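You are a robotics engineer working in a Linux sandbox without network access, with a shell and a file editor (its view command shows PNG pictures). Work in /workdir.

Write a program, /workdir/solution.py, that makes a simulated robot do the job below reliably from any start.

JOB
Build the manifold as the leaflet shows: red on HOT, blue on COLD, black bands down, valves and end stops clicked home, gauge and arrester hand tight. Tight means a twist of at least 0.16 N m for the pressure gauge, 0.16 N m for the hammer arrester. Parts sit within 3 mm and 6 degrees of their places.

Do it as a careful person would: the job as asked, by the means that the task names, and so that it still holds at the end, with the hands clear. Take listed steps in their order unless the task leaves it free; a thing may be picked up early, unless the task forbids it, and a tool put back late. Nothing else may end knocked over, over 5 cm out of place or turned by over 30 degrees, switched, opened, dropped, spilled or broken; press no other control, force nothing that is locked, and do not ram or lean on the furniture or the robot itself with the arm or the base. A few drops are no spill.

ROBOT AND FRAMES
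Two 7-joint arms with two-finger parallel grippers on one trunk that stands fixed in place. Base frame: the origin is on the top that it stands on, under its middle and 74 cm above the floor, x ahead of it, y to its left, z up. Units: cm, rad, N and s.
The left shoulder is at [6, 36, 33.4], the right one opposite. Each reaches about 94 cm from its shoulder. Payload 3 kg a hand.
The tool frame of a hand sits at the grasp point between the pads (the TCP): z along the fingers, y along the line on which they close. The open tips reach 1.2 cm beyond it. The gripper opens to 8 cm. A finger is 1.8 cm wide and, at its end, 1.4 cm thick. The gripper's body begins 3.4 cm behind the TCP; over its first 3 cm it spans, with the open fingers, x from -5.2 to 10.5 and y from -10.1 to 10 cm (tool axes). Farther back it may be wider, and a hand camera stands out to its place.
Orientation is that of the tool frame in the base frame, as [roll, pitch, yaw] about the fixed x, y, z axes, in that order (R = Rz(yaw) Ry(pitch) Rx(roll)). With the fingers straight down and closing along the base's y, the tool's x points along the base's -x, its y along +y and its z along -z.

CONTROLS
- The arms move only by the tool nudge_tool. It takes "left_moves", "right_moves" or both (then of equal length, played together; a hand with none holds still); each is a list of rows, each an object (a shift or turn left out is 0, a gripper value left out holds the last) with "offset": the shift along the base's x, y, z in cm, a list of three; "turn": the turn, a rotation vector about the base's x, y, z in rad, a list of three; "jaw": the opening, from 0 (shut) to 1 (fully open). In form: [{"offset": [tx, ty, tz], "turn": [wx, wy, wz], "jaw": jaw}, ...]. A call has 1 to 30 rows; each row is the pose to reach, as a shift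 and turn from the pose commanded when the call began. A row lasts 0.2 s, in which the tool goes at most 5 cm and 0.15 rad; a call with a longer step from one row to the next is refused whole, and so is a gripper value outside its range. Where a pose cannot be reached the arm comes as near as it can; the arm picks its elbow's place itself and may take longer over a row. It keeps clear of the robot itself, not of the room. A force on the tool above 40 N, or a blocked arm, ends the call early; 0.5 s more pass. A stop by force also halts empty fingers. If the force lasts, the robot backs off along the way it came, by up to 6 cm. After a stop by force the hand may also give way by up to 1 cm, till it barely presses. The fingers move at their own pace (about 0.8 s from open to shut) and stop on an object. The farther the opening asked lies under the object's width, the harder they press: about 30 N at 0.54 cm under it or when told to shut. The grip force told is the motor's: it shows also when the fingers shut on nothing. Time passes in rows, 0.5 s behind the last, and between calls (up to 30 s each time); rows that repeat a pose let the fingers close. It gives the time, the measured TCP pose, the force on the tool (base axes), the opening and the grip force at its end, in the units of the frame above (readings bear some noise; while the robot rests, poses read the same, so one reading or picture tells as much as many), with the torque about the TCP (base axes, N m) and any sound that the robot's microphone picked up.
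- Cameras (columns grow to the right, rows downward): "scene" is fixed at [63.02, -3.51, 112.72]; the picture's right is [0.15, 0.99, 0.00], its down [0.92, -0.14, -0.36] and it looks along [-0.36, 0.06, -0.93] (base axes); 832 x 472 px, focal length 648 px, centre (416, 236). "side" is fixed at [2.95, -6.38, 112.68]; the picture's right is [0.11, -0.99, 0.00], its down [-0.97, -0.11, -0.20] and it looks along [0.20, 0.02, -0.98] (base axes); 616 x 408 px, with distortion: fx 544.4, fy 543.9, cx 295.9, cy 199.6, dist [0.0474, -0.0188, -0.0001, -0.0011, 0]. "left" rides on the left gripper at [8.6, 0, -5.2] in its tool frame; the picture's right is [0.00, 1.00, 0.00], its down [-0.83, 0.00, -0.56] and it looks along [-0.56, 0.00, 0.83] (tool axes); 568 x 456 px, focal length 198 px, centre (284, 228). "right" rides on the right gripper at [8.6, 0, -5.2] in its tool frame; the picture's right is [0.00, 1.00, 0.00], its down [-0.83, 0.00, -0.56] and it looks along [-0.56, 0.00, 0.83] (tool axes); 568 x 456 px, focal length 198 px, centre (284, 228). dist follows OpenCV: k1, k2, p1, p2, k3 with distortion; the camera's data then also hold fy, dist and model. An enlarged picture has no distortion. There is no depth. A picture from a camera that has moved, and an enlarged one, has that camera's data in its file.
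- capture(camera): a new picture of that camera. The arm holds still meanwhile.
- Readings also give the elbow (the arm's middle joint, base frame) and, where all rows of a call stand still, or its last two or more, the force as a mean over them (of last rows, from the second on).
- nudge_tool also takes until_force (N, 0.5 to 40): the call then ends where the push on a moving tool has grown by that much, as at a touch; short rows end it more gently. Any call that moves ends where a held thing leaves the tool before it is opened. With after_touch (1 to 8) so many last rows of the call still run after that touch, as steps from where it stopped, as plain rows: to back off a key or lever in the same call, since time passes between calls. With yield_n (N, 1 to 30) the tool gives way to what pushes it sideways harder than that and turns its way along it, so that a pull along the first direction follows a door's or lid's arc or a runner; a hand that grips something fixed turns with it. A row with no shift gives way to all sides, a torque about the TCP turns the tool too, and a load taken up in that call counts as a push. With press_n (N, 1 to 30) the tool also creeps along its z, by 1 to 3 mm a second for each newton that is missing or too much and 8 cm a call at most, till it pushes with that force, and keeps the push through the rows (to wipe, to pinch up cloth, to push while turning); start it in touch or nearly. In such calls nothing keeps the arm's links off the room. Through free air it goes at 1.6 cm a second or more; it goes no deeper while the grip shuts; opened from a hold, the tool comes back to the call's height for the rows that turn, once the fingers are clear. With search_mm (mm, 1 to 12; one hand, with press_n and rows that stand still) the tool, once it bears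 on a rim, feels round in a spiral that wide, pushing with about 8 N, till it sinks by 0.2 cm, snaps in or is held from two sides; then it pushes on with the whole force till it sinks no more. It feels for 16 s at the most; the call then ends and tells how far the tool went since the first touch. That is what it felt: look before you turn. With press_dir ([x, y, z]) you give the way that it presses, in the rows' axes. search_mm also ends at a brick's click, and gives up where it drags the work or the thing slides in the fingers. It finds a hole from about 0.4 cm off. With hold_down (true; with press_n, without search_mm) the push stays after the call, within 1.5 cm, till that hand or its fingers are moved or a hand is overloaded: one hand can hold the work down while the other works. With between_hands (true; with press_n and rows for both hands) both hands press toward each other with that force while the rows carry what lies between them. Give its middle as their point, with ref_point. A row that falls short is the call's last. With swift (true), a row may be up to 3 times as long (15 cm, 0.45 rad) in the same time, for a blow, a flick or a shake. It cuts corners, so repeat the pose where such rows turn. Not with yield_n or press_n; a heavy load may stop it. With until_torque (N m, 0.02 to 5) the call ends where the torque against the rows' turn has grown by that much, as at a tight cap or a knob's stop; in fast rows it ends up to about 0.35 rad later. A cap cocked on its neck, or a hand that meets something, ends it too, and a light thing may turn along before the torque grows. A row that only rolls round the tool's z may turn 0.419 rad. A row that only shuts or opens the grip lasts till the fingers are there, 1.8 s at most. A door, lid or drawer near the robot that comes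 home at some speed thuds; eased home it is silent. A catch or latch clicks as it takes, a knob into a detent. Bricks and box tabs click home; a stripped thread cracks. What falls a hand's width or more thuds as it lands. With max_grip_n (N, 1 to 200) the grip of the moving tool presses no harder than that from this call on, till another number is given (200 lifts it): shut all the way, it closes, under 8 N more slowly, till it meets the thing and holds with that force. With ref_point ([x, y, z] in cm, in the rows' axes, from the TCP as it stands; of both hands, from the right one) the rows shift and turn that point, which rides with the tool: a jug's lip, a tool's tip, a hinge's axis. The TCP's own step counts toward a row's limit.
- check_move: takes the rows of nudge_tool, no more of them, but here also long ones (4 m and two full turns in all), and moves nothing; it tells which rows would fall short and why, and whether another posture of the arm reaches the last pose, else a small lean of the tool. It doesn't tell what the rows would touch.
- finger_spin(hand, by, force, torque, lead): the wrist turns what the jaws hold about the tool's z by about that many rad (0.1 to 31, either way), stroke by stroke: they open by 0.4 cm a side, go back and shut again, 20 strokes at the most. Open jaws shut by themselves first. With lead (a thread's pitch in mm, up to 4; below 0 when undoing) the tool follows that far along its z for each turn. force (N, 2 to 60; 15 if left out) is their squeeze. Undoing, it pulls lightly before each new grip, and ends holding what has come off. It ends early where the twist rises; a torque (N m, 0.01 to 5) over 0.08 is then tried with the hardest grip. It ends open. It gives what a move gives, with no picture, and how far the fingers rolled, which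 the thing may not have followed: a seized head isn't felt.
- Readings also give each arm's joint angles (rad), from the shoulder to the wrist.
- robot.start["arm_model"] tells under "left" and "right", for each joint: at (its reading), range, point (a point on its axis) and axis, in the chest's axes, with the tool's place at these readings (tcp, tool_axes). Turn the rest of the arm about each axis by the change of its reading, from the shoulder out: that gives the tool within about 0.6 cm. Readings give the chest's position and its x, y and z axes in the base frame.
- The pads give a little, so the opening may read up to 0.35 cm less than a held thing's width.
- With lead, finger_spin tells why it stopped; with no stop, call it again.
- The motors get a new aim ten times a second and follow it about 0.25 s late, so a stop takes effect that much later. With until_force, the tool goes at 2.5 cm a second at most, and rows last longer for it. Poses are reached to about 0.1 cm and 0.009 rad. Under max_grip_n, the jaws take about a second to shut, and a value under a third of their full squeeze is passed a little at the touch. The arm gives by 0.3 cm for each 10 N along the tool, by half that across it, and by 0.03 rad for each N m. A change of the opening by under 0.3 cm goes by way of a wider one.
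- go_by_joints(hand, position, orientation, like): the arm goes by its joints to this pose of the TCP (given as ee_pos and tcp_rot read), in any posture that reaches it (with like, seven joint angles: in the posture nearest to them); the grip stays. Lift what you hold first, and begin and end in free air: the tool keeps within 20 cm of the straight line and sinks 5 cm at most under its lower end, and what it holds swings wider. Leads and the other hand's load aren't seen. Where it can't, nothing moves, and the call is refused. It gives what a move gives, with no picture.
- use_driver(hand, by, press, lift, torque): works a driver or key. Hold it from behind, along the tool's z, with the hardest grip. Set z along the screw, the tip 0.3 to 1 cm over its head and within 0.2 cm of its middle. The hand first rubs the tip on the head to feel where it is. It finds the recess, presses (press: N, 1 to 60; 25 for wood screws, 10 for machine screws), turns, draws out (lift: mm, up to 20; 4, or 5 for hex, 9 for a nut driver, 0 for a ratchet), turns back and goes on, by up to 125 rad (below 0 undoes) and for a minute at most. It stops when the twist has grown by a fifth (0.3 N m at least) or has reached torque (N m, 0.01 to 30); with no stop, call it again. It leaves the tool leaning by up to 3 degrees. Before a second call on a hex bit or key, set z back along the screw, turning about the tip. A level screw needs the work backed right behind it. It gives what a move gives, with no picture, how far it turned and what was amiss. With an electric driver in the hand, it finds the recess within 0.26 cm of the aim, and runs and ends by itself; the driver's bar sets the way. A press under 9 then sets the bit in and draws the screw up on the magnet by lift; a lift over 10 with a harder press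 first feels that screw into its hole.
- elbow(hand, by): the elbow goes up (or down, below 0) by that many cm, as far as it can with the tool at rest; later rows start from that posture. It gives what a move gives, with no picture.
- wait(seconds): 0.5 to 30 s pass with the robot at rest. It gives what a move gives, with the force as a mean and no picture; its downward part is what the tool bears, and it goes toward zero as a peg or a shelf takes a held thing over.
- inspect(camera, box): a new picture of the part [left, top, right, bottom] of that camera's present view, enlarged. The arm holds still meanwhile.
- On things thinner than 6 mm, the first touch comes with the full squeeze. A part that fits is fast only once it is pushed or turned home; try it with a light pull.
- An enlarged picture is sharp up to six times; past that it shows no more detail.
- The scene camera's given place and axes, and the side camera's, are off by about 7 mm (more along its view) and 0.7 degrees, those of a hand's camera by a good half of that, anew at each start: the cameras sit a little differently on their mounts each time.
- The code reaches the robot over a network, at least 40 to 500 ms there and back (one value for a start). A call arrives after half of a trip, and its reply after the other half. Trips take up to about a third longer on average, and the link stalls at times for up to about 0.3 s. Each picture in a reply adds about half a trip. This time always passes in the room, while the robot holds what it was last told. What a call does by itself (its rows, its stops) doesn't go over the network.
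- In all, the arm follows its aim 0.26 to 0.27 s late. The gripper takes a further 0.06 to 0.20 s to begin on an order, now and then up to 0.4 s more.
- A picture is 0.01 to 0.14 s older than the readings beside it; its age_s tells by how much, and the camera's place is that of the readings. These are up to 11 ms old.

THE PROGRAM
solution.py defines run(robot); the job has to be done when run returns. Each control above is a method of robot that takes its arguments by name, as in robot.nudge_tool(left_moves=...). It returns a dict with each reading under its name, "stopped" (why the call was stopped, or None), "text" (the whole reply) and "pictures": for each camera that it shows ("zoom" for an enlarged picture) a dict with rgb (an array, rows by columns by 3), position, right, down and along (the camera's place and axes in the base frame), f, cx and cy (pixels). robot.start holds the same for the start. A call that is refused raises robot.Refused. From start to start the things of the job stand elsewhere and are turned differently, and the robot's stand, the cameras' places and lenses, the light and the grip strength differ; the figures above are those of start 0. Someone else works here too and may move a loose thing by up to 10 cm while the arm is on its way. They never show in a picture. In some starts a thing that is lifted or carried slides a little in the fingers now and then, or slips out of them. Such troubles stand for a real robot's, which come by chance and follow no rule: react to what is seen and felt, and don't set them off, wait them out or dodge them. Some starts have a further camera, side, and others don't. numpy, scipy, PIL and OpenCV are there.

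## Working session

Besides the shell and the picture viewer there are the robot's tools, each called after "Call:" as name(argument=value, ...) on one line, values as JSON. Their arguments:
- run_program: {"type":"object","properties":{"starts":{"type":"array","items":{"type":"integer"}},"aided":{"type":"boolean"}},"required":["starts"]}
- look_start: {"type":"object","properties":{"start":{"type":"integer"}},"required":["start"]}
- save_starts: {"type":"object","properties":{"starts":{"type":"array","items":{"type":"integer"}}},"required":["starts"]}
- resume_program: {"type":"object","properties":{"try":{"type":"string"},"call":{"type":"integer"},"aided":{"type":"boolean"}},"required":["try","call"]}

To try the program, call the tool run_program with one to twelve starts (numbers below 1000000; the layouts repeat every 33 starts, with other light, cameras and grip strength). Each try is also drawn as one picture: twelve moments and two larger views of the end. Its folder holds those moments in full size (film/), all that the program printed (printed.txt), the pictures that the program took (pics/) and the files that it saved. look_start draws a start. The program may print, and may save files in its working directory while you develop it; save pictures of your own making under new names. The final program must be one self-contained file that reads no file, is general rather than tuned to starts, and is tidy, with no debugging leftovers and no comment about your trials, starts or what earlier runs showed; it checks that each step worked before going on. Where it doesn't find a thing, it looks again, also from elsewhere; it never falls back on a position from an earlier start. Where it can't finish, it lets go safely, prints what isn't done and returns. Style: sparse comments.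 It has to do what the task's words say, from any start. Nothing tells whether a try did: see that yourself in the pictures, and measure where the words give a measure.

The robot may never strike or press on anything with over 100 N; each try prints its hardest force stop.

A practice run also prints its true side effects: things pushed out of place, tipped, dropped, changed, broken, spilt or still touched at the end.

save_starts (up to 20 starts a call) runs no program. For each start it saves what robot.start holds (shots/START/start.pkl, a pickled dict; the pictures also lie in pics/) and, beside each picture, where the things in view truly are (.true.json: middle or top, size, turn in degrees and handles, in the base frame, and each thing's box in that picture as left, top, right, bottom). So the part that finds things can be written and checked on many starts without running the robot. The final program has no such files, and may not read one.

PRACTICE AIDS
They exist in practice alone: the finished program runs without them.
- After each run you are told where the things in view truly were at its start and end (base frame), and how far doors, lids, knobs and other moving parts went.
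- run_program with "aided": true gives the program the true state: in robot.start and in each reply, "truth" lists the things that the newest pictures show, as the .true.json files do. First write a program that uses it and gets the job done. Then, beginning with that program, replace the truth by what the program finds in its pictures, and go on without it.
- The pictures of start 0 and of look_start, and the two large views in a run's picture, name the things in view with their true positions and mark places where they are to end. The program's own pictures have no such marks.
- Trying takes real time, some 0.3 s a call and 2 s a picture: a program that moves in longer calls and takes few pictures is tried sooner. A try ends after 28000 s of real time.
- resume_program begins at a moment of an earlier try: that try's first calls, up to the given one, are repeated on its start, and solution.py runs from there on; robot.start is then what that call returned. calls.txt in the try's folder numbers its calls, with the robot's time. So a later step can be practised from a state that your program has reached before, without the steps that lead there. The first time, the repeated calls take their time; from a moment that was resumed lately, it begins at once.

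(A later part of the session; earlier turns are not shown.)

View /workdir/v/a.png

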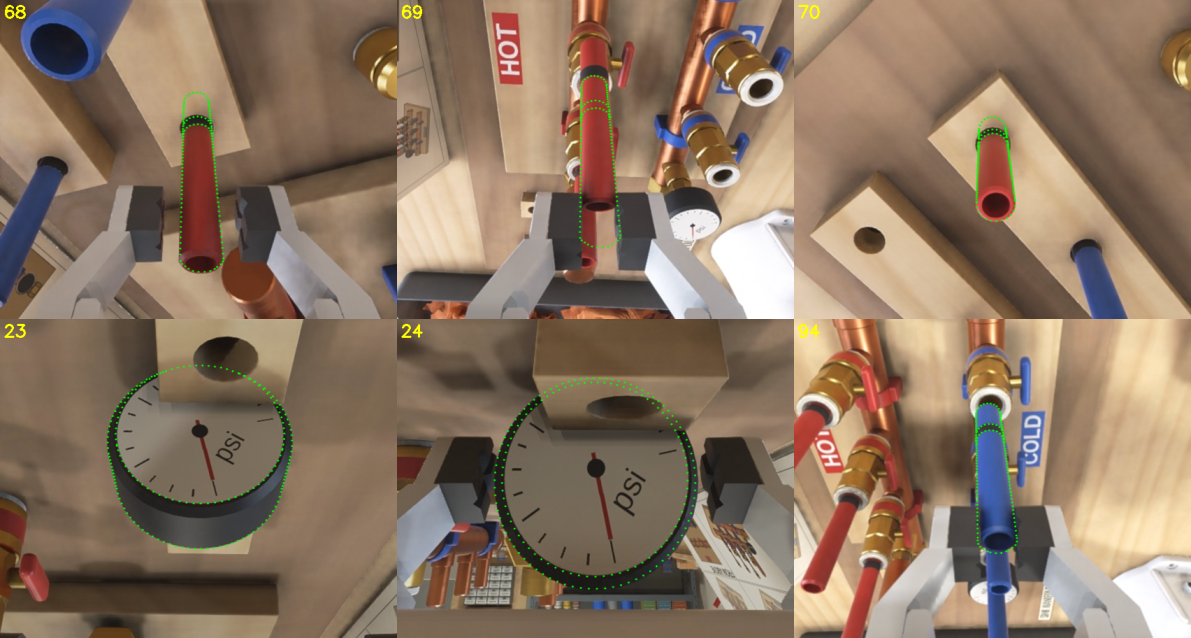

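```bash
cd /workdir; ls; wc -l src/*; cat mk.sh; cat dev/hook.py
```

```text
alltrue.py
dev
mk.sh
pics
runs
sh.py
shots
solution.py
src
start0
tools_sheet.py
v
   66 src/a_head.py
  127 src/b_view.py
  393 src/c_parts.py
  138 src/d_board.py
  218 src/e_arm.py
  187 src/f_plan.py
  533 src/g_job.py
 1662 total
#!/bin/sh
cd /workdir; cat src/[a-y]_*.py dev/hook.py "$@" > solution.py; python3 -c "import solution" 


# ---- dev hooks
import time as _t, pickle as _pk, traceback as _tb
np.set_printoptions(precision=2, suppress=True, linewidth=200)
_S = dict(clock=0, t0=_t.time(), views=[], job=None, n=0)
def _f(v): return ','.join('%.2f' % x for x in np.ravel(v))
def _yl(R): return 'y%.2f l%.2f' % (wrap(bearing(R[:, 1]) - np.pi / 2), np.arcsin(R[2, 0]))
import builtins as _b
def log(*a):
    with open('log.txt', 'a') as f: _b.print('[%d %.0f]' % (_S['n'], _S['clock']), *a, file=f)
def print(*a): log('PRINT', *a); _b.print(*[str(x)[:200] if 'Traceback' not in str(x) else x for x in a])
def _wrap(cls, name, before=None, after=None):
    f = getattr(cls, name)
    def g(self, *a, **k):
        if before: before(self, *a, **k)
        r = f(self, *a, **k)
        if after: after(self, r, *a, **k)
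        return r
    setattr(cls, name, g)
def _read(self, r, reply):
    _S['clock'] = reply['clock']
    if self.stopped and 'as was asked' not in self.stopped: log('  stopped:', self.stopped[:150])
    if reply.get('heard'): log('  heard', reply['heard'])
    for k in reply:
        if 'short' in k or 'reach' in k: log('  ', k[:20], str(reply[k])[:160], _f(self.joints), _f(self.p), _yl(self.R), 'roll %.2f' % self.posture(self.p, self.R)[1])
_wrap(Arm, 'read', after=_read)
_wrap(Arm, 'follow', after=lambda s, r, legs, opening=None: (abs(s.joints[2]) > .8 or abs(s.joints[4]) > 1.5 ) and log('  joints', s.name, _f(s.joints), _f(s.p), _yl(s.R), 'roll %.2f' % s.posture(s.p, s.R)[1]))
_wrap(Arm, 'can_follow', after=lambda s, r, poses: r or log('  cannot follow', s.name, _f(poses[-1][0]), _yl(poses[-1][1]), 'roll %.2f' % s.posture(*poses[-1])[1], _S['why'], _f(s.joints)))
def _look(self, v, point=None, half=None):
    _S['views'].append(dict(hand=self.name, p=v.p, R=v.R, width=self.width, jpg=cv2.imencode('.jpg', v.rgb, [1, 97])[1], f=v.f, cx=v.centre[0], cy=v.centre[1], n=_S['n'], point=point, half=half, notes=[]))
    v.k = len(_S['views']) - 1
_wrap(Arm, 'look', after=_look)
def _pp(p): return (p.shape.name, p.p, p.R, p.colour, p.match)
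def _d(p): return '%s%s(%s%s m%.2f)' % ({None: '', RED: 'r', BLUE: 'b'}[p.colour], p.shape.name[:3], _f(p.p), '' if p.R[2, 2] > .9995 else ' ax ' + _f(p.R[:, 2]), p.match)
def _search(self, r, views, centre, radius):
    log('search', _f(centre), radius, 'views', views[0].k if views else None, len(views), [sum(p.shape is s for p in self.loose) for s in SHAPES],
        *[_d(p) for p in self.loose if np.linalg.norm((p.middle - centre)[:2]) < radius and (radius < 30 or p.match < .55 or not p.upright)], 'missing', [s.name for s in self.missing()])
_wrap(Job, 'search', after=_search)
_wrap(Job, 'find_jig', after=lambda s, r: log('board', _f(s.board.p), '%.4f' % s.board.yaw, *[_f(a.camera.error * [1, 1, 1, 100, 100, 100]) for a in s.arms]))
_wrap(Job, 'take_hold', before=lambda s, g: log('GRASP', g.arm.name, _d(g.part), _yl(g.R), 'cost %.1f open %.1f' % (g.cost, g.opening)),
      after=lambda s, r, g: log('  held', _d(s.arm.held), 'w', s.arm.width))
def _confirm(self, r, part, views):
    _S['views'][views[-1].k]['notes'].append(('confirm', _pp(r)))
    if _S.get('v', 1) > 1 or r.match < .6 or np.linalg.norm(r.middle - part.middle) > .2: log('  confirm v%d' % views[-1].k, _f(r.middle - part.middle), 'm%.2f' % r.match)
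_wrap(Job, 'confirm', after=_confirm)
def _ch(self, r):
    a = self.arm; _S['views'][-1]['notes'].append(('hold', _pp(a.held.carried(a.p, a.R)), _pp(_S['h'].carried(a.p, a.R))))
    log('  hold v%d' % (len(_S['views']) - 1), r, 'd', _f(a.held.p - _S['h'].p), _f(np.degrees(rotvec(a.held.R @ _S['h'].R.T))), 'm%.2f' % a.held.match, _yl(a.R))
_wrap(Job, 'check_hold', before=lambda s: _S.update(h=s.arm.held), after=_ch)
def _foot(s, seat): return _f(s.arm.held.carried(s.arm.p, s.arm.R).p - seat.goal.p)
_wrap(Job, 'start_in', after=lambda s, r, seat: log('  start_in', seat.name, r, _foot(s, seat), 'F', _f(s.arm.force - s.arm.zero)))
_wrap(Job, 'unload', before=lambda s, z: log('  unload from', _f(s.arm.force - z), 'foot', _f(s.arm.held.carried(s.arm.p, s.arm.R).p)))
_wrap(Job, 'set_down', before=lambda s, seat: log('set_down'), after=lambda s, r, seat: log('  put', _d(s.loose[-1]), _yl(s.arm.R)))
_wrap(Job, 'press_home', after=lambda s, r, seat: seat.fast or log('  NOT FAST'))
_wrap(Job, 'is_tight', after=lambda s, r: log('  tight', r, _f(s.arm.p), _f(_S['M'][-12:])))
_S['M'] = []
_wrap(Arm, 'move', before=lambda s, *a, **k: 'search_mm' in k and log('  SEARCH', _f(s.p), _f(s.force)), after=lambda s, r, *a, **k: _S['M'].append(s.moment[2]))
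def _insp(self, r, seats):
    for s in seats:
        if s.part: _S['views'][-1]['notes'].append(('seat', _pp(s.part)))
        log('inspect v%d' % (len(_S['views']) - 1), s.name, s.fast, s.part and ('d ' + _f(s.part.middle - s.goal.middle) + ' r ' + _f(np.degrees(rotvec(s.part.R @ s.goal.R.T))) + ' m%.2f' % s.part.match),
            *['| T %s y%d t%d' % (_f(np.array(t['centre']) - s.goal.middle - .5 * s.goal.R[:, 0] * (s.goal.shape is VALVE)), t['yaw'], t['tilt']) for t in _S.get('truth', []) if 'centre' in t and np.linalg.norm(t['centre'] - s.goal.middle) < 1.5])
_wrap(Job, 'inspect', after=_insp)
_wrap(Job, 'track', before=lambda s, *a: _S.update(g=s.seats[3].goal), after=lambda s, r, *a: np.linalg.norm(s.seats[3].goal.p - _S['g'].p) > .04 and log('  track', _f(s.seats[3].goal.p - _S['g'].p), '%.4f' % (bearing(-s.seats[3].goal.R[:, 0]) - s.board.yaw)))
_wrap(Arm, 'unwind', before=lambda s: log('  unwind', s.name, _f(s.joints)), after=lambda s, r: log('   ->', _f(s.joints)))
_wrap(Job, 'bring_out', before=lambda s: _S.update(first=[_pp(p) for p in s.loose]))
_wrap(Job, '__init__', after=lambda s, r, robot: _S.update(job=s))
class _Count:
    def __init__(s, r): s.r = r; s.start = r.start; s.Refused = r.Refused
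    def __getattr__(s, k):
        def g(**kw):
            _S['n'] += 1
            o = getattr(s.r, k)(**kw)
            if o.get('truth'): _S['truth'] = o['truth']
            if k == 'check_move': _S['why'] = [str(v)[:110] for k, v in o.items() if 'short' in k]
            return o
        return g
_run = run
def run(robot):
    try: _run(_Count(robot))
    except Exception: print(_tb.format_exc())
    j = _S['job']
    _pk.dump(dict(views=_S['views'], cams={a.name: (a.camera.error, a.camera.wood) for a in j.arms}, board=j.board and (j.board.p, j.board.yaw), fixed=j.fixed, loose=[_pp(p) for p in j.loose], first=_S.get('first')), open('views.pkl', 'wb'))
    log('end')
```

```bash
cd /workdir; cat src/g_job.py
```

```text
# ---------------------------------------------------------------- the job

# The height of each part's foot when it is home, and how deep it has then gone in.
HOME = {GAUGE: (7.1, 1.1), ARRESTER: (7.1, 1.1), VALVE: (7.68, 2.2), RISER: (11.85, 1.83), STOP: (17.85, 1.8)}
PUSH = {VALVE: 32, RISER: 8, STOP: 22}
TWIST, HOVER = 0.27, 2.0
ZONES = [(-22, -18), (-8, -30), (10, -26), (17, -3), (13, 32), (-6, 33)]


@dataclass(eq=False)
class Seat:
    """A place in the manifold, and the part that sits there."""
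    name: str
    goal: Part
    below: "Seat" = None
    part: Part = None
    fast: bool = False

    def takes(self, part):
        return part.shape is self.goal.shape and part.colour == self.goal.colour

    def aim(self):
        """The goal, moved over the mouth of the part below as that really stands."""
        if not self.below:
            return self.goal
        return self.goal.shifted((self.below.part.top - self.goal.p) * [1, 1, 0])

    def error(self):
        """How far the part is off its place sideways or turned; 1 is the most that is allowed."""
        offset = self.part.top - self.goal.top if self.below else self.part.middle - self.goal.middle
        return max(np.hypot(*offset[:2]) / 0.3, np.linalg.norm(rotvec(self.part.R @ self.goal.R.T)) / np.radians(6))


def leaflet_steps(board):
    """The seats in the leaflet's order. The valves' handles point away from the HOT side."""
    def seat(shape, x, y, colour=None, below=None):
        goal = Part(shape, board.at([x, y, HOME[shape][0]]), turn(UP * (board.yaw + np.pi)), colour)
        number = "" if shape in THREADED else f" {round(2 - y / 7)}"
        return Seat(f"{shape.name}{number} on {'HOT' if x == HOT else 'COLD'}", goal, below)

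    outlets = [(x, y, colour) for x, colour in ((HOT, RED), (COLD, BLUE)) for y in STUBS[2::-1, 1]]
    valves = [seat(VALVE, *outlet) for outlet in outlets]
    risers = [seat(RISER, *outlet, valve) for outlet, valve in zip(outlets, valves)]
    stops = [seat(STOP, x, y, None, riser) for (x, y, _), riser in zip(outlets, risers)]
    return [[seat(GAUGE, COLD, PORT_Y), seat(ARRESTER, HOT, PORT_Y)], valves[:3], valves[3:], risers[:3], risers[3:], stops]


class Job:
    def __init__(self, robot):
        self.robot, self.arms = robot, [Arm(robot, "left"), Arm(robot, "right")]
        self.arm, self.board, self.ground = self.arms[0], None, None
        self.fixed, self.barred = [box([-20, -76, 0], [100, 76, 25])], None
        self.steps, self.loose, self.eyes, self.tried, self.doubt = [], [], [], [], None

    @property
    def seats(self):
        return [seat for step in self.steps for seat in step]

    def things(self, without=()):
        return [part for part in self.loose + [seat.part for seat in self.seats if seat.part] if part not in without]

    def bench(self, without=(), extra=()):
        return Bench(TRUNK + self.fixed + all_hulls(self.things(without) + list(extra)))

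    def seat_bench(self, seat):
        return self.bench([other.part for other in self.seats if np.linalg.norm((other.goal.p - seat.goal.p)[:2]) < 1])

    def occluders(self, part):
        near = [other for other in self.things([part]) + self.board.fittings() if np.linalg.norm((other.middle - part.middle)[:2]) < 20]
        return all_hulls([other for other in near if other.shape is not STUB or other.p[2] + STUB.length > part.middle[2] + 1], 0.1)

    # -------- getting about

    def park(self, arm):
        if np.linalg.norm(arm.p - arm.rest) > 3:
            arm.follow(arm.route(arm.rest, tool(0.0), self.bench()))
        if arm.contorted:
            arm.unwind()

    def use(self, arm):
        self.arm = arm
        self.park(self.arms[arm is self.arms[0]])
        if arm.contorted:
            self.park(arm)

    def go(self, p, R, opening=None):
        self.arm.follow(self.arm.route(p, R, self.bench()), opening)

    def can_reach(self, p, R, back):
        """Whether the arm can go to this pose by way of a point that far behind it."""
        return self.arm.can_follow(self.arm.route(p + back, R, self.bench()) + [(p, R)])

    def let_go(self, opening=None):
        arm = self.arm
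        arm.held = None
        arm.jaws(opening or arm.width + SPARE)
        arm.move(arm.p - STANDOFF * arm.R[:, 2], pace=2.0)

    # -------- looking

    def look_at(self, target, half, count):
        """Views from several sides, by the hand in use unless the place is on the other one's side."""
        self.use(self.arm if -self.arm.side * target[1] < 12 else self.arms[self.arm is self.arms[0]])
        views = []
        for p, R in viewpoints(self.arm, target, self.bench(), self.eyes, count + 2):
            if self.can_reach(p, R, 0):
                self.go(p, R, 8.0)
                views.append(self.arm.look(target, half))
            if len(views) == count:
                break
        self.eyes = self.eyes[-16:]
        return views

    def find_jig(self):
        """Finds the board, calibrates both cameras on it, and returns the views taken."""
        for arm in self.arms:
            self.park(arm)
        for arm, x in product(self.arms, (36, 48)):
            self.use(arm)
            self.go(np.array([x, 0.0, 32]), tool(-0.3 * arm.side), 8.0)
            views = [arm.look()]
            arm.camera.wood = np.median(chroma(views[0].rgb[60:260, 140:420]).reshape(-1, 2), 0)
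            board = find_board(views[0])
            if board:
                self.fixed = [box([-20, -76, 0], [100, 76, 12]), board.at(box([22, -60, 0], [60, 60, 25]))]
                views += self.stub_views(arm, board) + self.stub_views(self.arms[arm is self.arms[0]], board)
                if calibrate(views[1:], board):
                    views[0].settle()
                    self.board, self.steps = board, leaflet_steps(board)
                    return views
        raise Stuck("the board was not found")

    def stub_views(self, arm, board):
        self.use(arm)
        views = []
        for roll, aside, z, lean in ((0.8, 6, 22, 0), (2.1, -6, 21, 0), (-0.3, 0, 16, 0), (-0.8, 0, 20, 0.5), (-2.1, 6, 22, 0)):
            yaw = bearing(board.p - arm.shoulder) + arm.side * (roll - np.pi / 4)
            self.go(board.p + (1.5 + 8 * lean) * heading(yaw) + aside * heading(yaw + np.pi / 2) + UP * z, tool(yaw, lean), 8.0)
            views.append(arm.look())
        return views

    def survey(self, views=()):
        """Looks over the whole table for the leaflet and the loose parts."""
        board, views = self.board, list(views)
        for zone in sorted((board.at([*zone, 3]) for zone in ZONES), key=lambda zone: -self.arm.side * zone[1]):
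            views += self.look_at(zone, 19, 2)
        if not self.ground:
            furniture = find_leaflet(views, board) + [board.at(hull) for hull in TRAY]
            woodwork = [board.at(hull) for hull in (MAT, *WOODWORK)]
            self.fixed = furniture + woodwork + all_hulls(board.fittings())
            self.ground, self.barred = Bench(woodwork), Bench(furniture + TRUNK)
        self.search(views, board.p, 60)

    def search(self, views, centre, radius):
        """Finds anew the loose parts within that far of the centre."""
        self.loose = [part for part in self.loose if np.linalg.norm((part.middle - centre)[:2]) > radius]
        search = Search(views, self.board.hulls() + all_hulls(self.things(), 0.2), self.ground)
        table = self.board.at(TABLE + np.sign(TABLE) * [8, 3, 0])
        seeds = search.seeds(np.maximum(centre - radius - 3, table.min(0)), np.minimum(centre + radius + 3, table.max(0)))
        seeds = [seed for seed in seeds if np.linalg.norm((seed - centre)[:2]) < radius + 3 and self.barred.height(self.barred.bare, seed) < 3.5
                 and all(np.linalg.norm((seed - arm.shoulder)[:2]) > 8.5 for arm in self.arms)]
        for part in search.parts(seeds, {seat.goal.shape for seat in self.seats if not seat.part}):
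            points = np.concatenate(part.hulls())
            rests = (points[:, 2] - self.ground.height(self.ground.tight, points)).min() < 1.0
            if rests and all(np.linalg.norm(part.middle - other.middle) > 1.5 for other in self.things()):
                self.loose.append(grounded(part))

    def missing(self):
        empty = [seat for seat in self.seats if not seat.part]
        return [seat for seat in empty if sum(seat.takes(part) for part in self.loose) < sum(seat.takes(other.goal) for other in empty)]

    def look_again(self, seat):
        """Backs away from the place where something went wrong and finds out how things stand there."""
        place, self.doubt = self.doubt, None
        self.let_go(min(self.arm.width + 2.5, 8))
        if np.linalg.norm((place - seat.goal.p)[:2]) < 4:
            self.inspect([seat])
        if not seat.part:
            place = np.r_[place[:2], 2]
            self.search(self.look_at(place, 15, 3), place, 14)
            if self.missing():
                self.survey()

    def confirm(self, part, views):
        """The part's pose from close by."""
        give = (0.5, 0.5, 0.03, 0.015, 0.015, 0.015) if part.standing else (0.5, 0.5, 0.2, 0.1, 0.1, 0.2)
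        fit = refine(part, views, self.occluders(part), self.ground, give, reach=0.5)
        if fit.match < 0.45 or np.linalg.norm(fit.middle - part.middle) > 0.6:
            raise Setback(f"the {part.shape.name} is not where it was", part.middle)
        return true_handle(fit, views, self.occluders(part), self.ground)

    def check_hold(self):
        """Measures how the part sits in the fingers, since it may have slid."""
        arm = self.arm
        part = arm.held.carried(arm.p, arm.R)
        view, others = arm.look(part.middle - UP * 0.3, part.shape.length / 2 + 1.5), self.occluders(part)
        slide = arm.R @ (-arm.R[2] * [1, 0, 1])
        fits = [refine(part.shifted(slide * down), [view], others, self.ground, (0.15, 0.03, 0.4, 0.005, 0.05, 0.005), arm.R, 0.5) for down in (0, 0.6, 1.2)]
        fit = max(fits, key=lambda fit: fit.match - 0.05 * np.linalg.norm(fit.p - part.p))
        if fit.match > 0.4:
            arm.held = true_handle(fit, [view], others, self.ground).within(arm.p, arm.R)
        return fit.match > 0.4

    def track(self, views, pairs=()):
        """Follows the board, which slides easily, by its bare stubs and by pairs of expected and seen points."""
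        arm, pairs = self.arm, list(pairs)
        stubs = [seat.goal.at(STUB_TOP - seat.goal.p[2]) for seat in self.seats if seat.goal.shape is VALVE and not seat.part]
        hulls = all_hulls(self.things() + ([arm.held.carried(arm.p, arm.R)] if arm.held else []), 0.5)
        for view in views:
            hidden = view.cover([hull for hull in hulls if hull[:, 2].max() > STUB_TOP]).view(np.uint8)
            found = [(stub, stub_centre(view, stub, 0.8)) for stub in stubs if not sample(hidden, view.project(stub))]
            pairs += [(stub, view.onto(uv, STUB_TOP)) for stub, uv in found if uv is not None]
        if not pairs:
            return
        expected, seen = np.array(pairs).transpose(1, 0, 2) - self.board.p

        def misfit(x):
            return np.r_[np.ravel((expected @ turn(UP * x[2]).T - seen)[:, :2] + x[:2]), 0.2 * x[:2], 4 * x[2]]

        x = least_squares(misfit, np.r_[np.median(seen - expected, 0)[:2], 0], loss="soft_l1", f_scale=0.04).x
        R = turn(UP * x[2])
        p = self.board.p + np.r_[x[:2], 0] - R @ self.board.p
        for seat in self.seats:
            seat.goal, seat.part = seat.goal.carried(p, R), seat.part and seat.part.carried(p, R)

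    def inspect(self, seats):
        """Measures what sits in these seats."""
        middle = np.mean([seat.goal.middle for seat in seats], 0)
        views = self.look_at(middle, 4 + max(np.linalg.norm(seat.goal.p - middle) for seat in seats), 3)
        self.track(views)
        fits = {}
        for seat in seats:
            aim, others = seat.aim(), self.occluders(seat.part or seat.aim())
            fit = replace(aim, match=0.0)
            for shift in (*np.outer([0, 0.7, 1.4], UP), *0.7 * heading(YAWS[::12]), *1.4 * heading(YAWS[::8])):
                if fit.match < 0.7:
                    other = refine(aim.shifted(shift), views, others, self.ground, (0.2, 0.2, 0.5, 0.05, 0.05, 0.01))
                    fit = max(fit, other, key=lambda fit: fit.match - 0.08 * np.linalg.norm(fit.p - aim.p))
            fits[seat] = true_handle(dress(fit, views), views, others, self.ground) if fit.match > 0.4 else None
        valves = [(seat.goal.at(1.5), fit.at(1.5)) for seat, fit in fits.items() if fit and seat.fast and fit.shape is VALVE]
        if len(valves) > 2:
            self.track([], valves)
        for seat, fit in fits.items():
            seat.part, seat.fast = fit, seat.fast and fit is not None and (fit.p - seat.goal.p)[2] < 0.35

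    # -------- handling

    def seatings(self, seat):
        bench = self.seat_bench(seat)
        return {arm: seat_costs(arm, seat.goal, bench) for arm in self.arms}

    def options(self, parts, seatings, benches):
        """Grasps of these parts by either arm, the cheapest first; awkward ones only once the plain ones are used up."""
        def ranked(part, arm, plain):
            failed = [grasp for grasp in self.tried if np.linalg.norm(grasp.part.middle - part.middle) < 1.0]
            for grasp in grasps(arm, part, benches[part], seatings[arm], plain):
                if not any(other.arm is arm and np.linalg.norm(other.p - grasp.p) < 0.5 and np.linalg.norm(other.R - grasp.R) < 0.2 for other in failed):
                    yield replace(grasp, cost=grasp.cost + min(len(failed), 3) + 0.3 * (arm is not self.arm))

        def both(plain):
            return [ranked(part, arm, plain) for part in parts for arm in self.arms]

        for grasp in merge(*both(True), key=lambda grasp: grasp.cost):
            if grasp.cost > 7:
                break
            yield grasp
        yield from merge(*both(True), *both(False), key=lambda grasp: grasp.cost)

    def choose(self, parts, seat):
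        for grasp in islice(self.options(parts, self.seatings(seat), {part: self.bench([part]) for part in parts}), 40):
            self.use(grasp.arm)
            if abs(self.arm.width - grasp.opening) > 0.4:
                self.arm.jaws(grasp.opening)
            if self.can_reach(grasp.p, grasp.R, -STANDOFF * grasp.R[:, 2]):
                return grasp
            self.tried.append(grasp)
        return None

    def take_hold(self, grasp):
        """Looks, goes in along the fingers, looks once more and grips."""
        arm, part, grip = grasp.arm, grasp.part, GRIPS[grasp.part.shape]
        hold, half = part.within(grasp.p, grasp.R), part.shape.length / 2 + 1.5
        self.tried.append(grasp)
        self.go(grasp.p - STANDOFF * grasp.R[:, 2], grasp.R, grasp.opening)
        views = [arm.look(part.middle, half)]
        p, R = self.confirm(part, views).tool_for(hold)
        arm.move(p - 0.8 * STANDOFF * R[:, 2], R, rest=1)
        if arm.move(p, R, pace=0.5, rest=2, until_force=4):
            arm.home_in(p, R, 0.1)
        if np.linalg.norm(arm.p - p) > 0.7:
            raise Setback(f"the hand did not get to the {part.shape.name}", part.middle)
        views.append(arm.look(part.middle, half))
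        hold = self.confirm(part, views).within(arm.p, arm.R)
        arm.jaws(0)
        if not -0.5 < arm.width - grip.width < 0.7:
            raise Setback(f"the fingers missed the {part.shape.name}", part.middle)
        arm.held = replace(hold, p=hold.p * [1, 0, 1], R=swing(hold.R[:, 2], unit(hold.R[:, 2] * [1, 0, 1])) @ hold.R)
        self.tried.remove(grasp)

    def pick(self, grasp):
        self.take_hold(grasp)
        self.loose.remove(grasp.part)
        self.arm.move(self.arm.outside(self.arm.p + UP * 3, 15), pace=1.0, rest=1)

    def unload(self, zero):
        for _ in range(8):
            load = self.arm.force - zero
            if np.linalg.norm(load) < 1.2:
                break
            self.arm.move(self.arm.p + np.clip(load * [0.015, 0.015, 0.025], -0.4, 0.4), rest=2)

    def set_down(self, seat):
        """Puts the held part where it can be taken better."""
        arm, seatings = self.arm, self.seatings(seat)
        later = self.bench(extra=[other.goal for other in self.seats[:self.seats.index(seat)]])
        places = []
        for p, R, part in islice(resting_places(arm, self.bench(), self.board), 80):
            cost = min((grasp.cost for hand in self.arms for grasp in islice(grasps(hand, part, later, seatings[hand]), 1)), default=40)
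            places.append((cost + 0.05 * len(places), p, R, part))
            if len(places) >= 6 and min(place[0] for place in places) < 5:
                break
        for _, p, R, part in sorted(places, key=lambda place: place[0])[:10]:
            if self.can_reach(p, R, UP * HOVER):
                aim = arm.held.carried(p, R)
                self.go(p + UP * HOVER, R)
                self.check_hold()
                p, R = aim.tool_for(arm.held)
                arm.home_in(p + UP * 0.8, R, 0.1)
                zero = arm.force
                arm.move(p - UP * 0.6, R, pace=0.15, rest=2, until_force=2.5)
                self.unload(zero)
                self.loose.append(part)
                return self.let_go()
        raise Stuck(f"there is no place to put the {arm.held.shape.name} down")

    def start_in(self, seat):
        """Carries the held part to its seat and starts it there; tells whether this hold allowed that."""
        arm, shape, aim = self.arm, seat.goal.shape, seat.aim()
        grip, depth = GRIPS[shape], HOME[shape][1]
        spins = turn(np.outer([0.0] if shape is VALVE else YAWS, UP))
        R = spins @ aim.R @ arm.held.R.T
        cost = ndi.maximum_filter1d(sweep_costs(arm, self.seat_bench(seat), aim.p - R @ arm.held.p, R, [grip.width + SPARE]), 3, mode="wrap")
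        cost[abs(upright_lean(arm.held.R[:, 2])) > 1.1 or pad_contact(grip, arm.held.p, arm.held.R[:, 2]) < FIRM] = np.inf

        def pose(spin, rise=0.0):
            return replace(seat.aim(), R=spin @ seat.goal.R).shifted(UP * rise).tool_for(arm.held)

        spin = next((spins[k] for k in np.argsort(cost)[:24:3] if np.isfinite(cost[k]) and self.can_reach(*pose(spins[k]), UP * (depth + HOVER))), None)
        if spin is None:
            return False
        self.go(*pose(spin, depth + HOVER))
        if not seat.below:
            self.track([arm.look()])
        if not self.check_hold():
            return False
        p, R = pose(spin)
        arm.home_in(p + UP * (depth + 0.4), R)
        arm.zero, arm.heard = arm.force, ""
        arm.move(p + UP * (depth - 0.7), R, pace=0.15, rest=2, until_force=3)
        if (arm.p - p)[2] > depth - 0.25:
            arm.move(rest=10, press_n=9, search_mm=3.5, press_dir=[0, 0, -1])
        if (arm.p - p)[2] > depth - 0.25:
            arm.move(p + UP * (depth + HOVER), R, pace=1.0)
            return False
        return True

    def press_home(self, seat):
        """Pushes in short steps, giving way to the side so that nothing jams or ends up crooked."""
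        arm, shape = self.arm, seat.goal.shape

        def left():
            return arm.held.carried(arm.p, arm.R).p[2] - seat.goal.p[2]

        for _ in range(30):
            load = arm.force - arm.zero
            if seat.fast or "snap" in arm.heard or load[2] > PUSH[shape] or left() < -1.2:
                break
            arm.move(arm.p + np.clip(0.015 * load, -0.1, 0.1) * [1, 1, 0] - UP * 0.2, rest=2)
        seat.fast = seat.fast or "snap" in arm.heard or left() < 0.2
        self.unload(arm.zero)
        seat.part = seat.aim()
        self.let_go()

    def screw_home(self, seat):
        arm, hold = self.arm, self.arm.held
        seat.part, opening = hold.carried(arm.p, arm.R), arm.width + SPARE
        if np.abs(hold.R[0, 2]) < 0.04 and abs(hold.at(GRIPS[hold.shape].height)[0]) < 0.15:
            arm.held, middle = None, arm.R
            for _ in range(9):
                arm.read(self.robot.finger_spin(hand=arm.name, by=2 * np.pi, lead=1.4, torque=TWIST))
                if "no room" in arm.stopped:
                    arm.move(R=middle)
                elif arm.stopped and self.is_tight():
                    seat.part, seat.fast = seat.goal, True
                    break
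        else:
            self.unload(arm.zero)
        self.let_go(opening)

    def is_tight(self):
        """Whether the part holds against a steady twist."""
        arm = self.arm
        arm.jaws(0)
        twists = []
        while len(twists) < 20 and np.mean(([0, 0] + twists)[-2:]) < TWIST - 0.02:
            step = 0.004 if twists and twists[-1] > 0.12 else 0.008
            arm.move(R=turn(-UP * step * (not twists or twists[-1] < TWIST)) @ arm.R, rest=2)
            twists.append(abs(arm.moment[2]))
        arm.jaws(arm.width + SPARE)
        return len(twists) < 20

    def grip_in_seat(self, seat):
        """Takes hold of a part that is in its seat but not yet right, and sets it straight."""
        arm, part, aim = self.arm, seat.part, seat.goal if seat.fast else seat.aim()
        grip, bench = GRIPS[part.shape], self.seat_bench(seat)
        if part.shape is not VALVE:
            part.R = frame(part.R[:, 2], aim.R[:, 0])
        R = tool(*every(YAWS, 0.0 if part.shape in THREADED else LEANS[5:12]))
        now = R if part.shape in THREADED else part.R @ aim.R.T @ R
        p = np.tile(part.at(grip.height + 0.2 * (part.shape is VALVE)), (len(R), 1))
        cost = sum(sweep_costs(arm, bench, p, axes, [grip.width + SPARE]) for axes in (R, now)) + 3 * np.abs(R[:, 2, 0])
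        for k in np.argsort(cost)[:60:3]:
            if np.isfinite(cost[k]) and self.can_reach(p[k], now[k], -STANDOFF * now[k, :, 2]):
                break
        else:
            self.use(self.arms[arm is self.arms[0]])
            raise Setback(f"the {arm.name} hand cannot get at the {seat.name}")
        self.take_hold(Grasp(cost[k], arm, part, p[k], now[k], grip.width + SPARE))
        arm.zero, arm.heard = np.zeros(3), ""
        arm.move(*aim.shifted(aim.R[:, 2] * (part.p - aim.p)[2]).tool_for(arm.held), pace=0.1, rest=2, until_force=10)

    # -------- the leaflet

    def put_right(self, seat):
        if self.arm.held:
            self.set_down(seat)
        if self.doubt is not None:
            self.look_again(seat)

    def fit(self, seat):
        surveys = 0
        for _ in range(12):
            try:
                self.put_right(seat)
                if seat.part:
                    self.grip_in_seat(seat)
                else:
                    grasp = self.choose([part for part in self.loose if seat.takes(part)], seat)
                    if not grasp:
                        surveys += 1
                        if surveys > 2:
                            raise Stuck(f"no {seat.goal.shape.name} is in sight and in reach")
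                        self.tried.clear()
                        self.survey()
                        continue
                    self.pick(grasp)
                    if not self.start_in(seat):
                        continue
                (self.screw_home if seat.goal.shape in THREADED else self.press_home)(seat)
                if seat.fast:
                    return
                self.inspect([seat])
            except Setback as setback:
                print(f"{seat.name}: {setback}")
                self.doubt = setback.place
        raise Stuck(f"the {seat.name} would not go home")

    def bring_out(self):
        """Moves into the open, while there is still room, any end stop that the finished columns would shut in."""
        seat = self.steps[-1][0]
        columns = [other.goal for step in self.steps[:-1] for other in step]
        seatings, done = self.seatings(seat), []
        for _ in range(16):
            try:
                self.put_right(seat)
                stops = [part for part in self.loose if seat.takes(part)]
                part = next((part for part in stops if part not in done), None)
                if not part:
                    return
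                done.append(part)
                later = self.bench([other for other in self.loose if other is part or other not in stops], columns)
                cost = min((grasp.cost for grasp in islice(self.options([part], seatings, {part: later}), 1)), default=99)
                grasp = self.choose([part], seat) if cost > 12 else None
                if grasp and grasp.cost < cost - 3:
                    self.pick(grasp)
            except Setback as setback:
                print(f"end stop: {setback}")
                self.doubt = setback.place

    def build(self):
        self.survey(self.find_jig())
        if self.missing():
            self.survey()
        self.bring_out()
        for step in self.steps:
            todo = step
            for limit in (0.8, 0.9, 1.0, np.inf, np.inf):
                for seat in todo:
                    self.fit(seat)
                self.inspect(step)
                todo = [seat for seat in step if not seat.fast or seat.error() > limit]
                if not todo:
                    break
            else:
                raise Stuck(f"the {todo[0].name} does not stay in its place")

    def finish(self):
        """Puts down whatever is still held and takes the hands away."""
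        if self.arm.held:
            try:
                self.set_down(self.steps[-1][0])
            except (Setback, Stuck) as trouble:
                print(trouble)
        for arm in self.arms:
            self.park(arm)


def grounded(part):
    """The part, put on the table, the mat or the woodwork if it stands that close to one."""
    lowest = min(part.p[2], part.top[2])
    gap = min((level - lowest for level in (0, MAT_TOP, 2.8)), key=abs)
    return part.shifted(UP * gap) if part.standing and abs(gap) < 0.45 else part


def run(robot):
    job = Job(robot)
    for stage in (job.build, job.finish):
        try:
            stage()
        except (Setback, Stuck, robot.Refused) as trouble:
            print(f"Stopped: {trouble}")
    undone = [seat.name for seat in job.seats if not seat.fast or seat.error() > 1] if job.steps else ["the whole manifold"]
    print(f"Not done: {', '.join(undone)}" if undone else "The manifold is built.")
```

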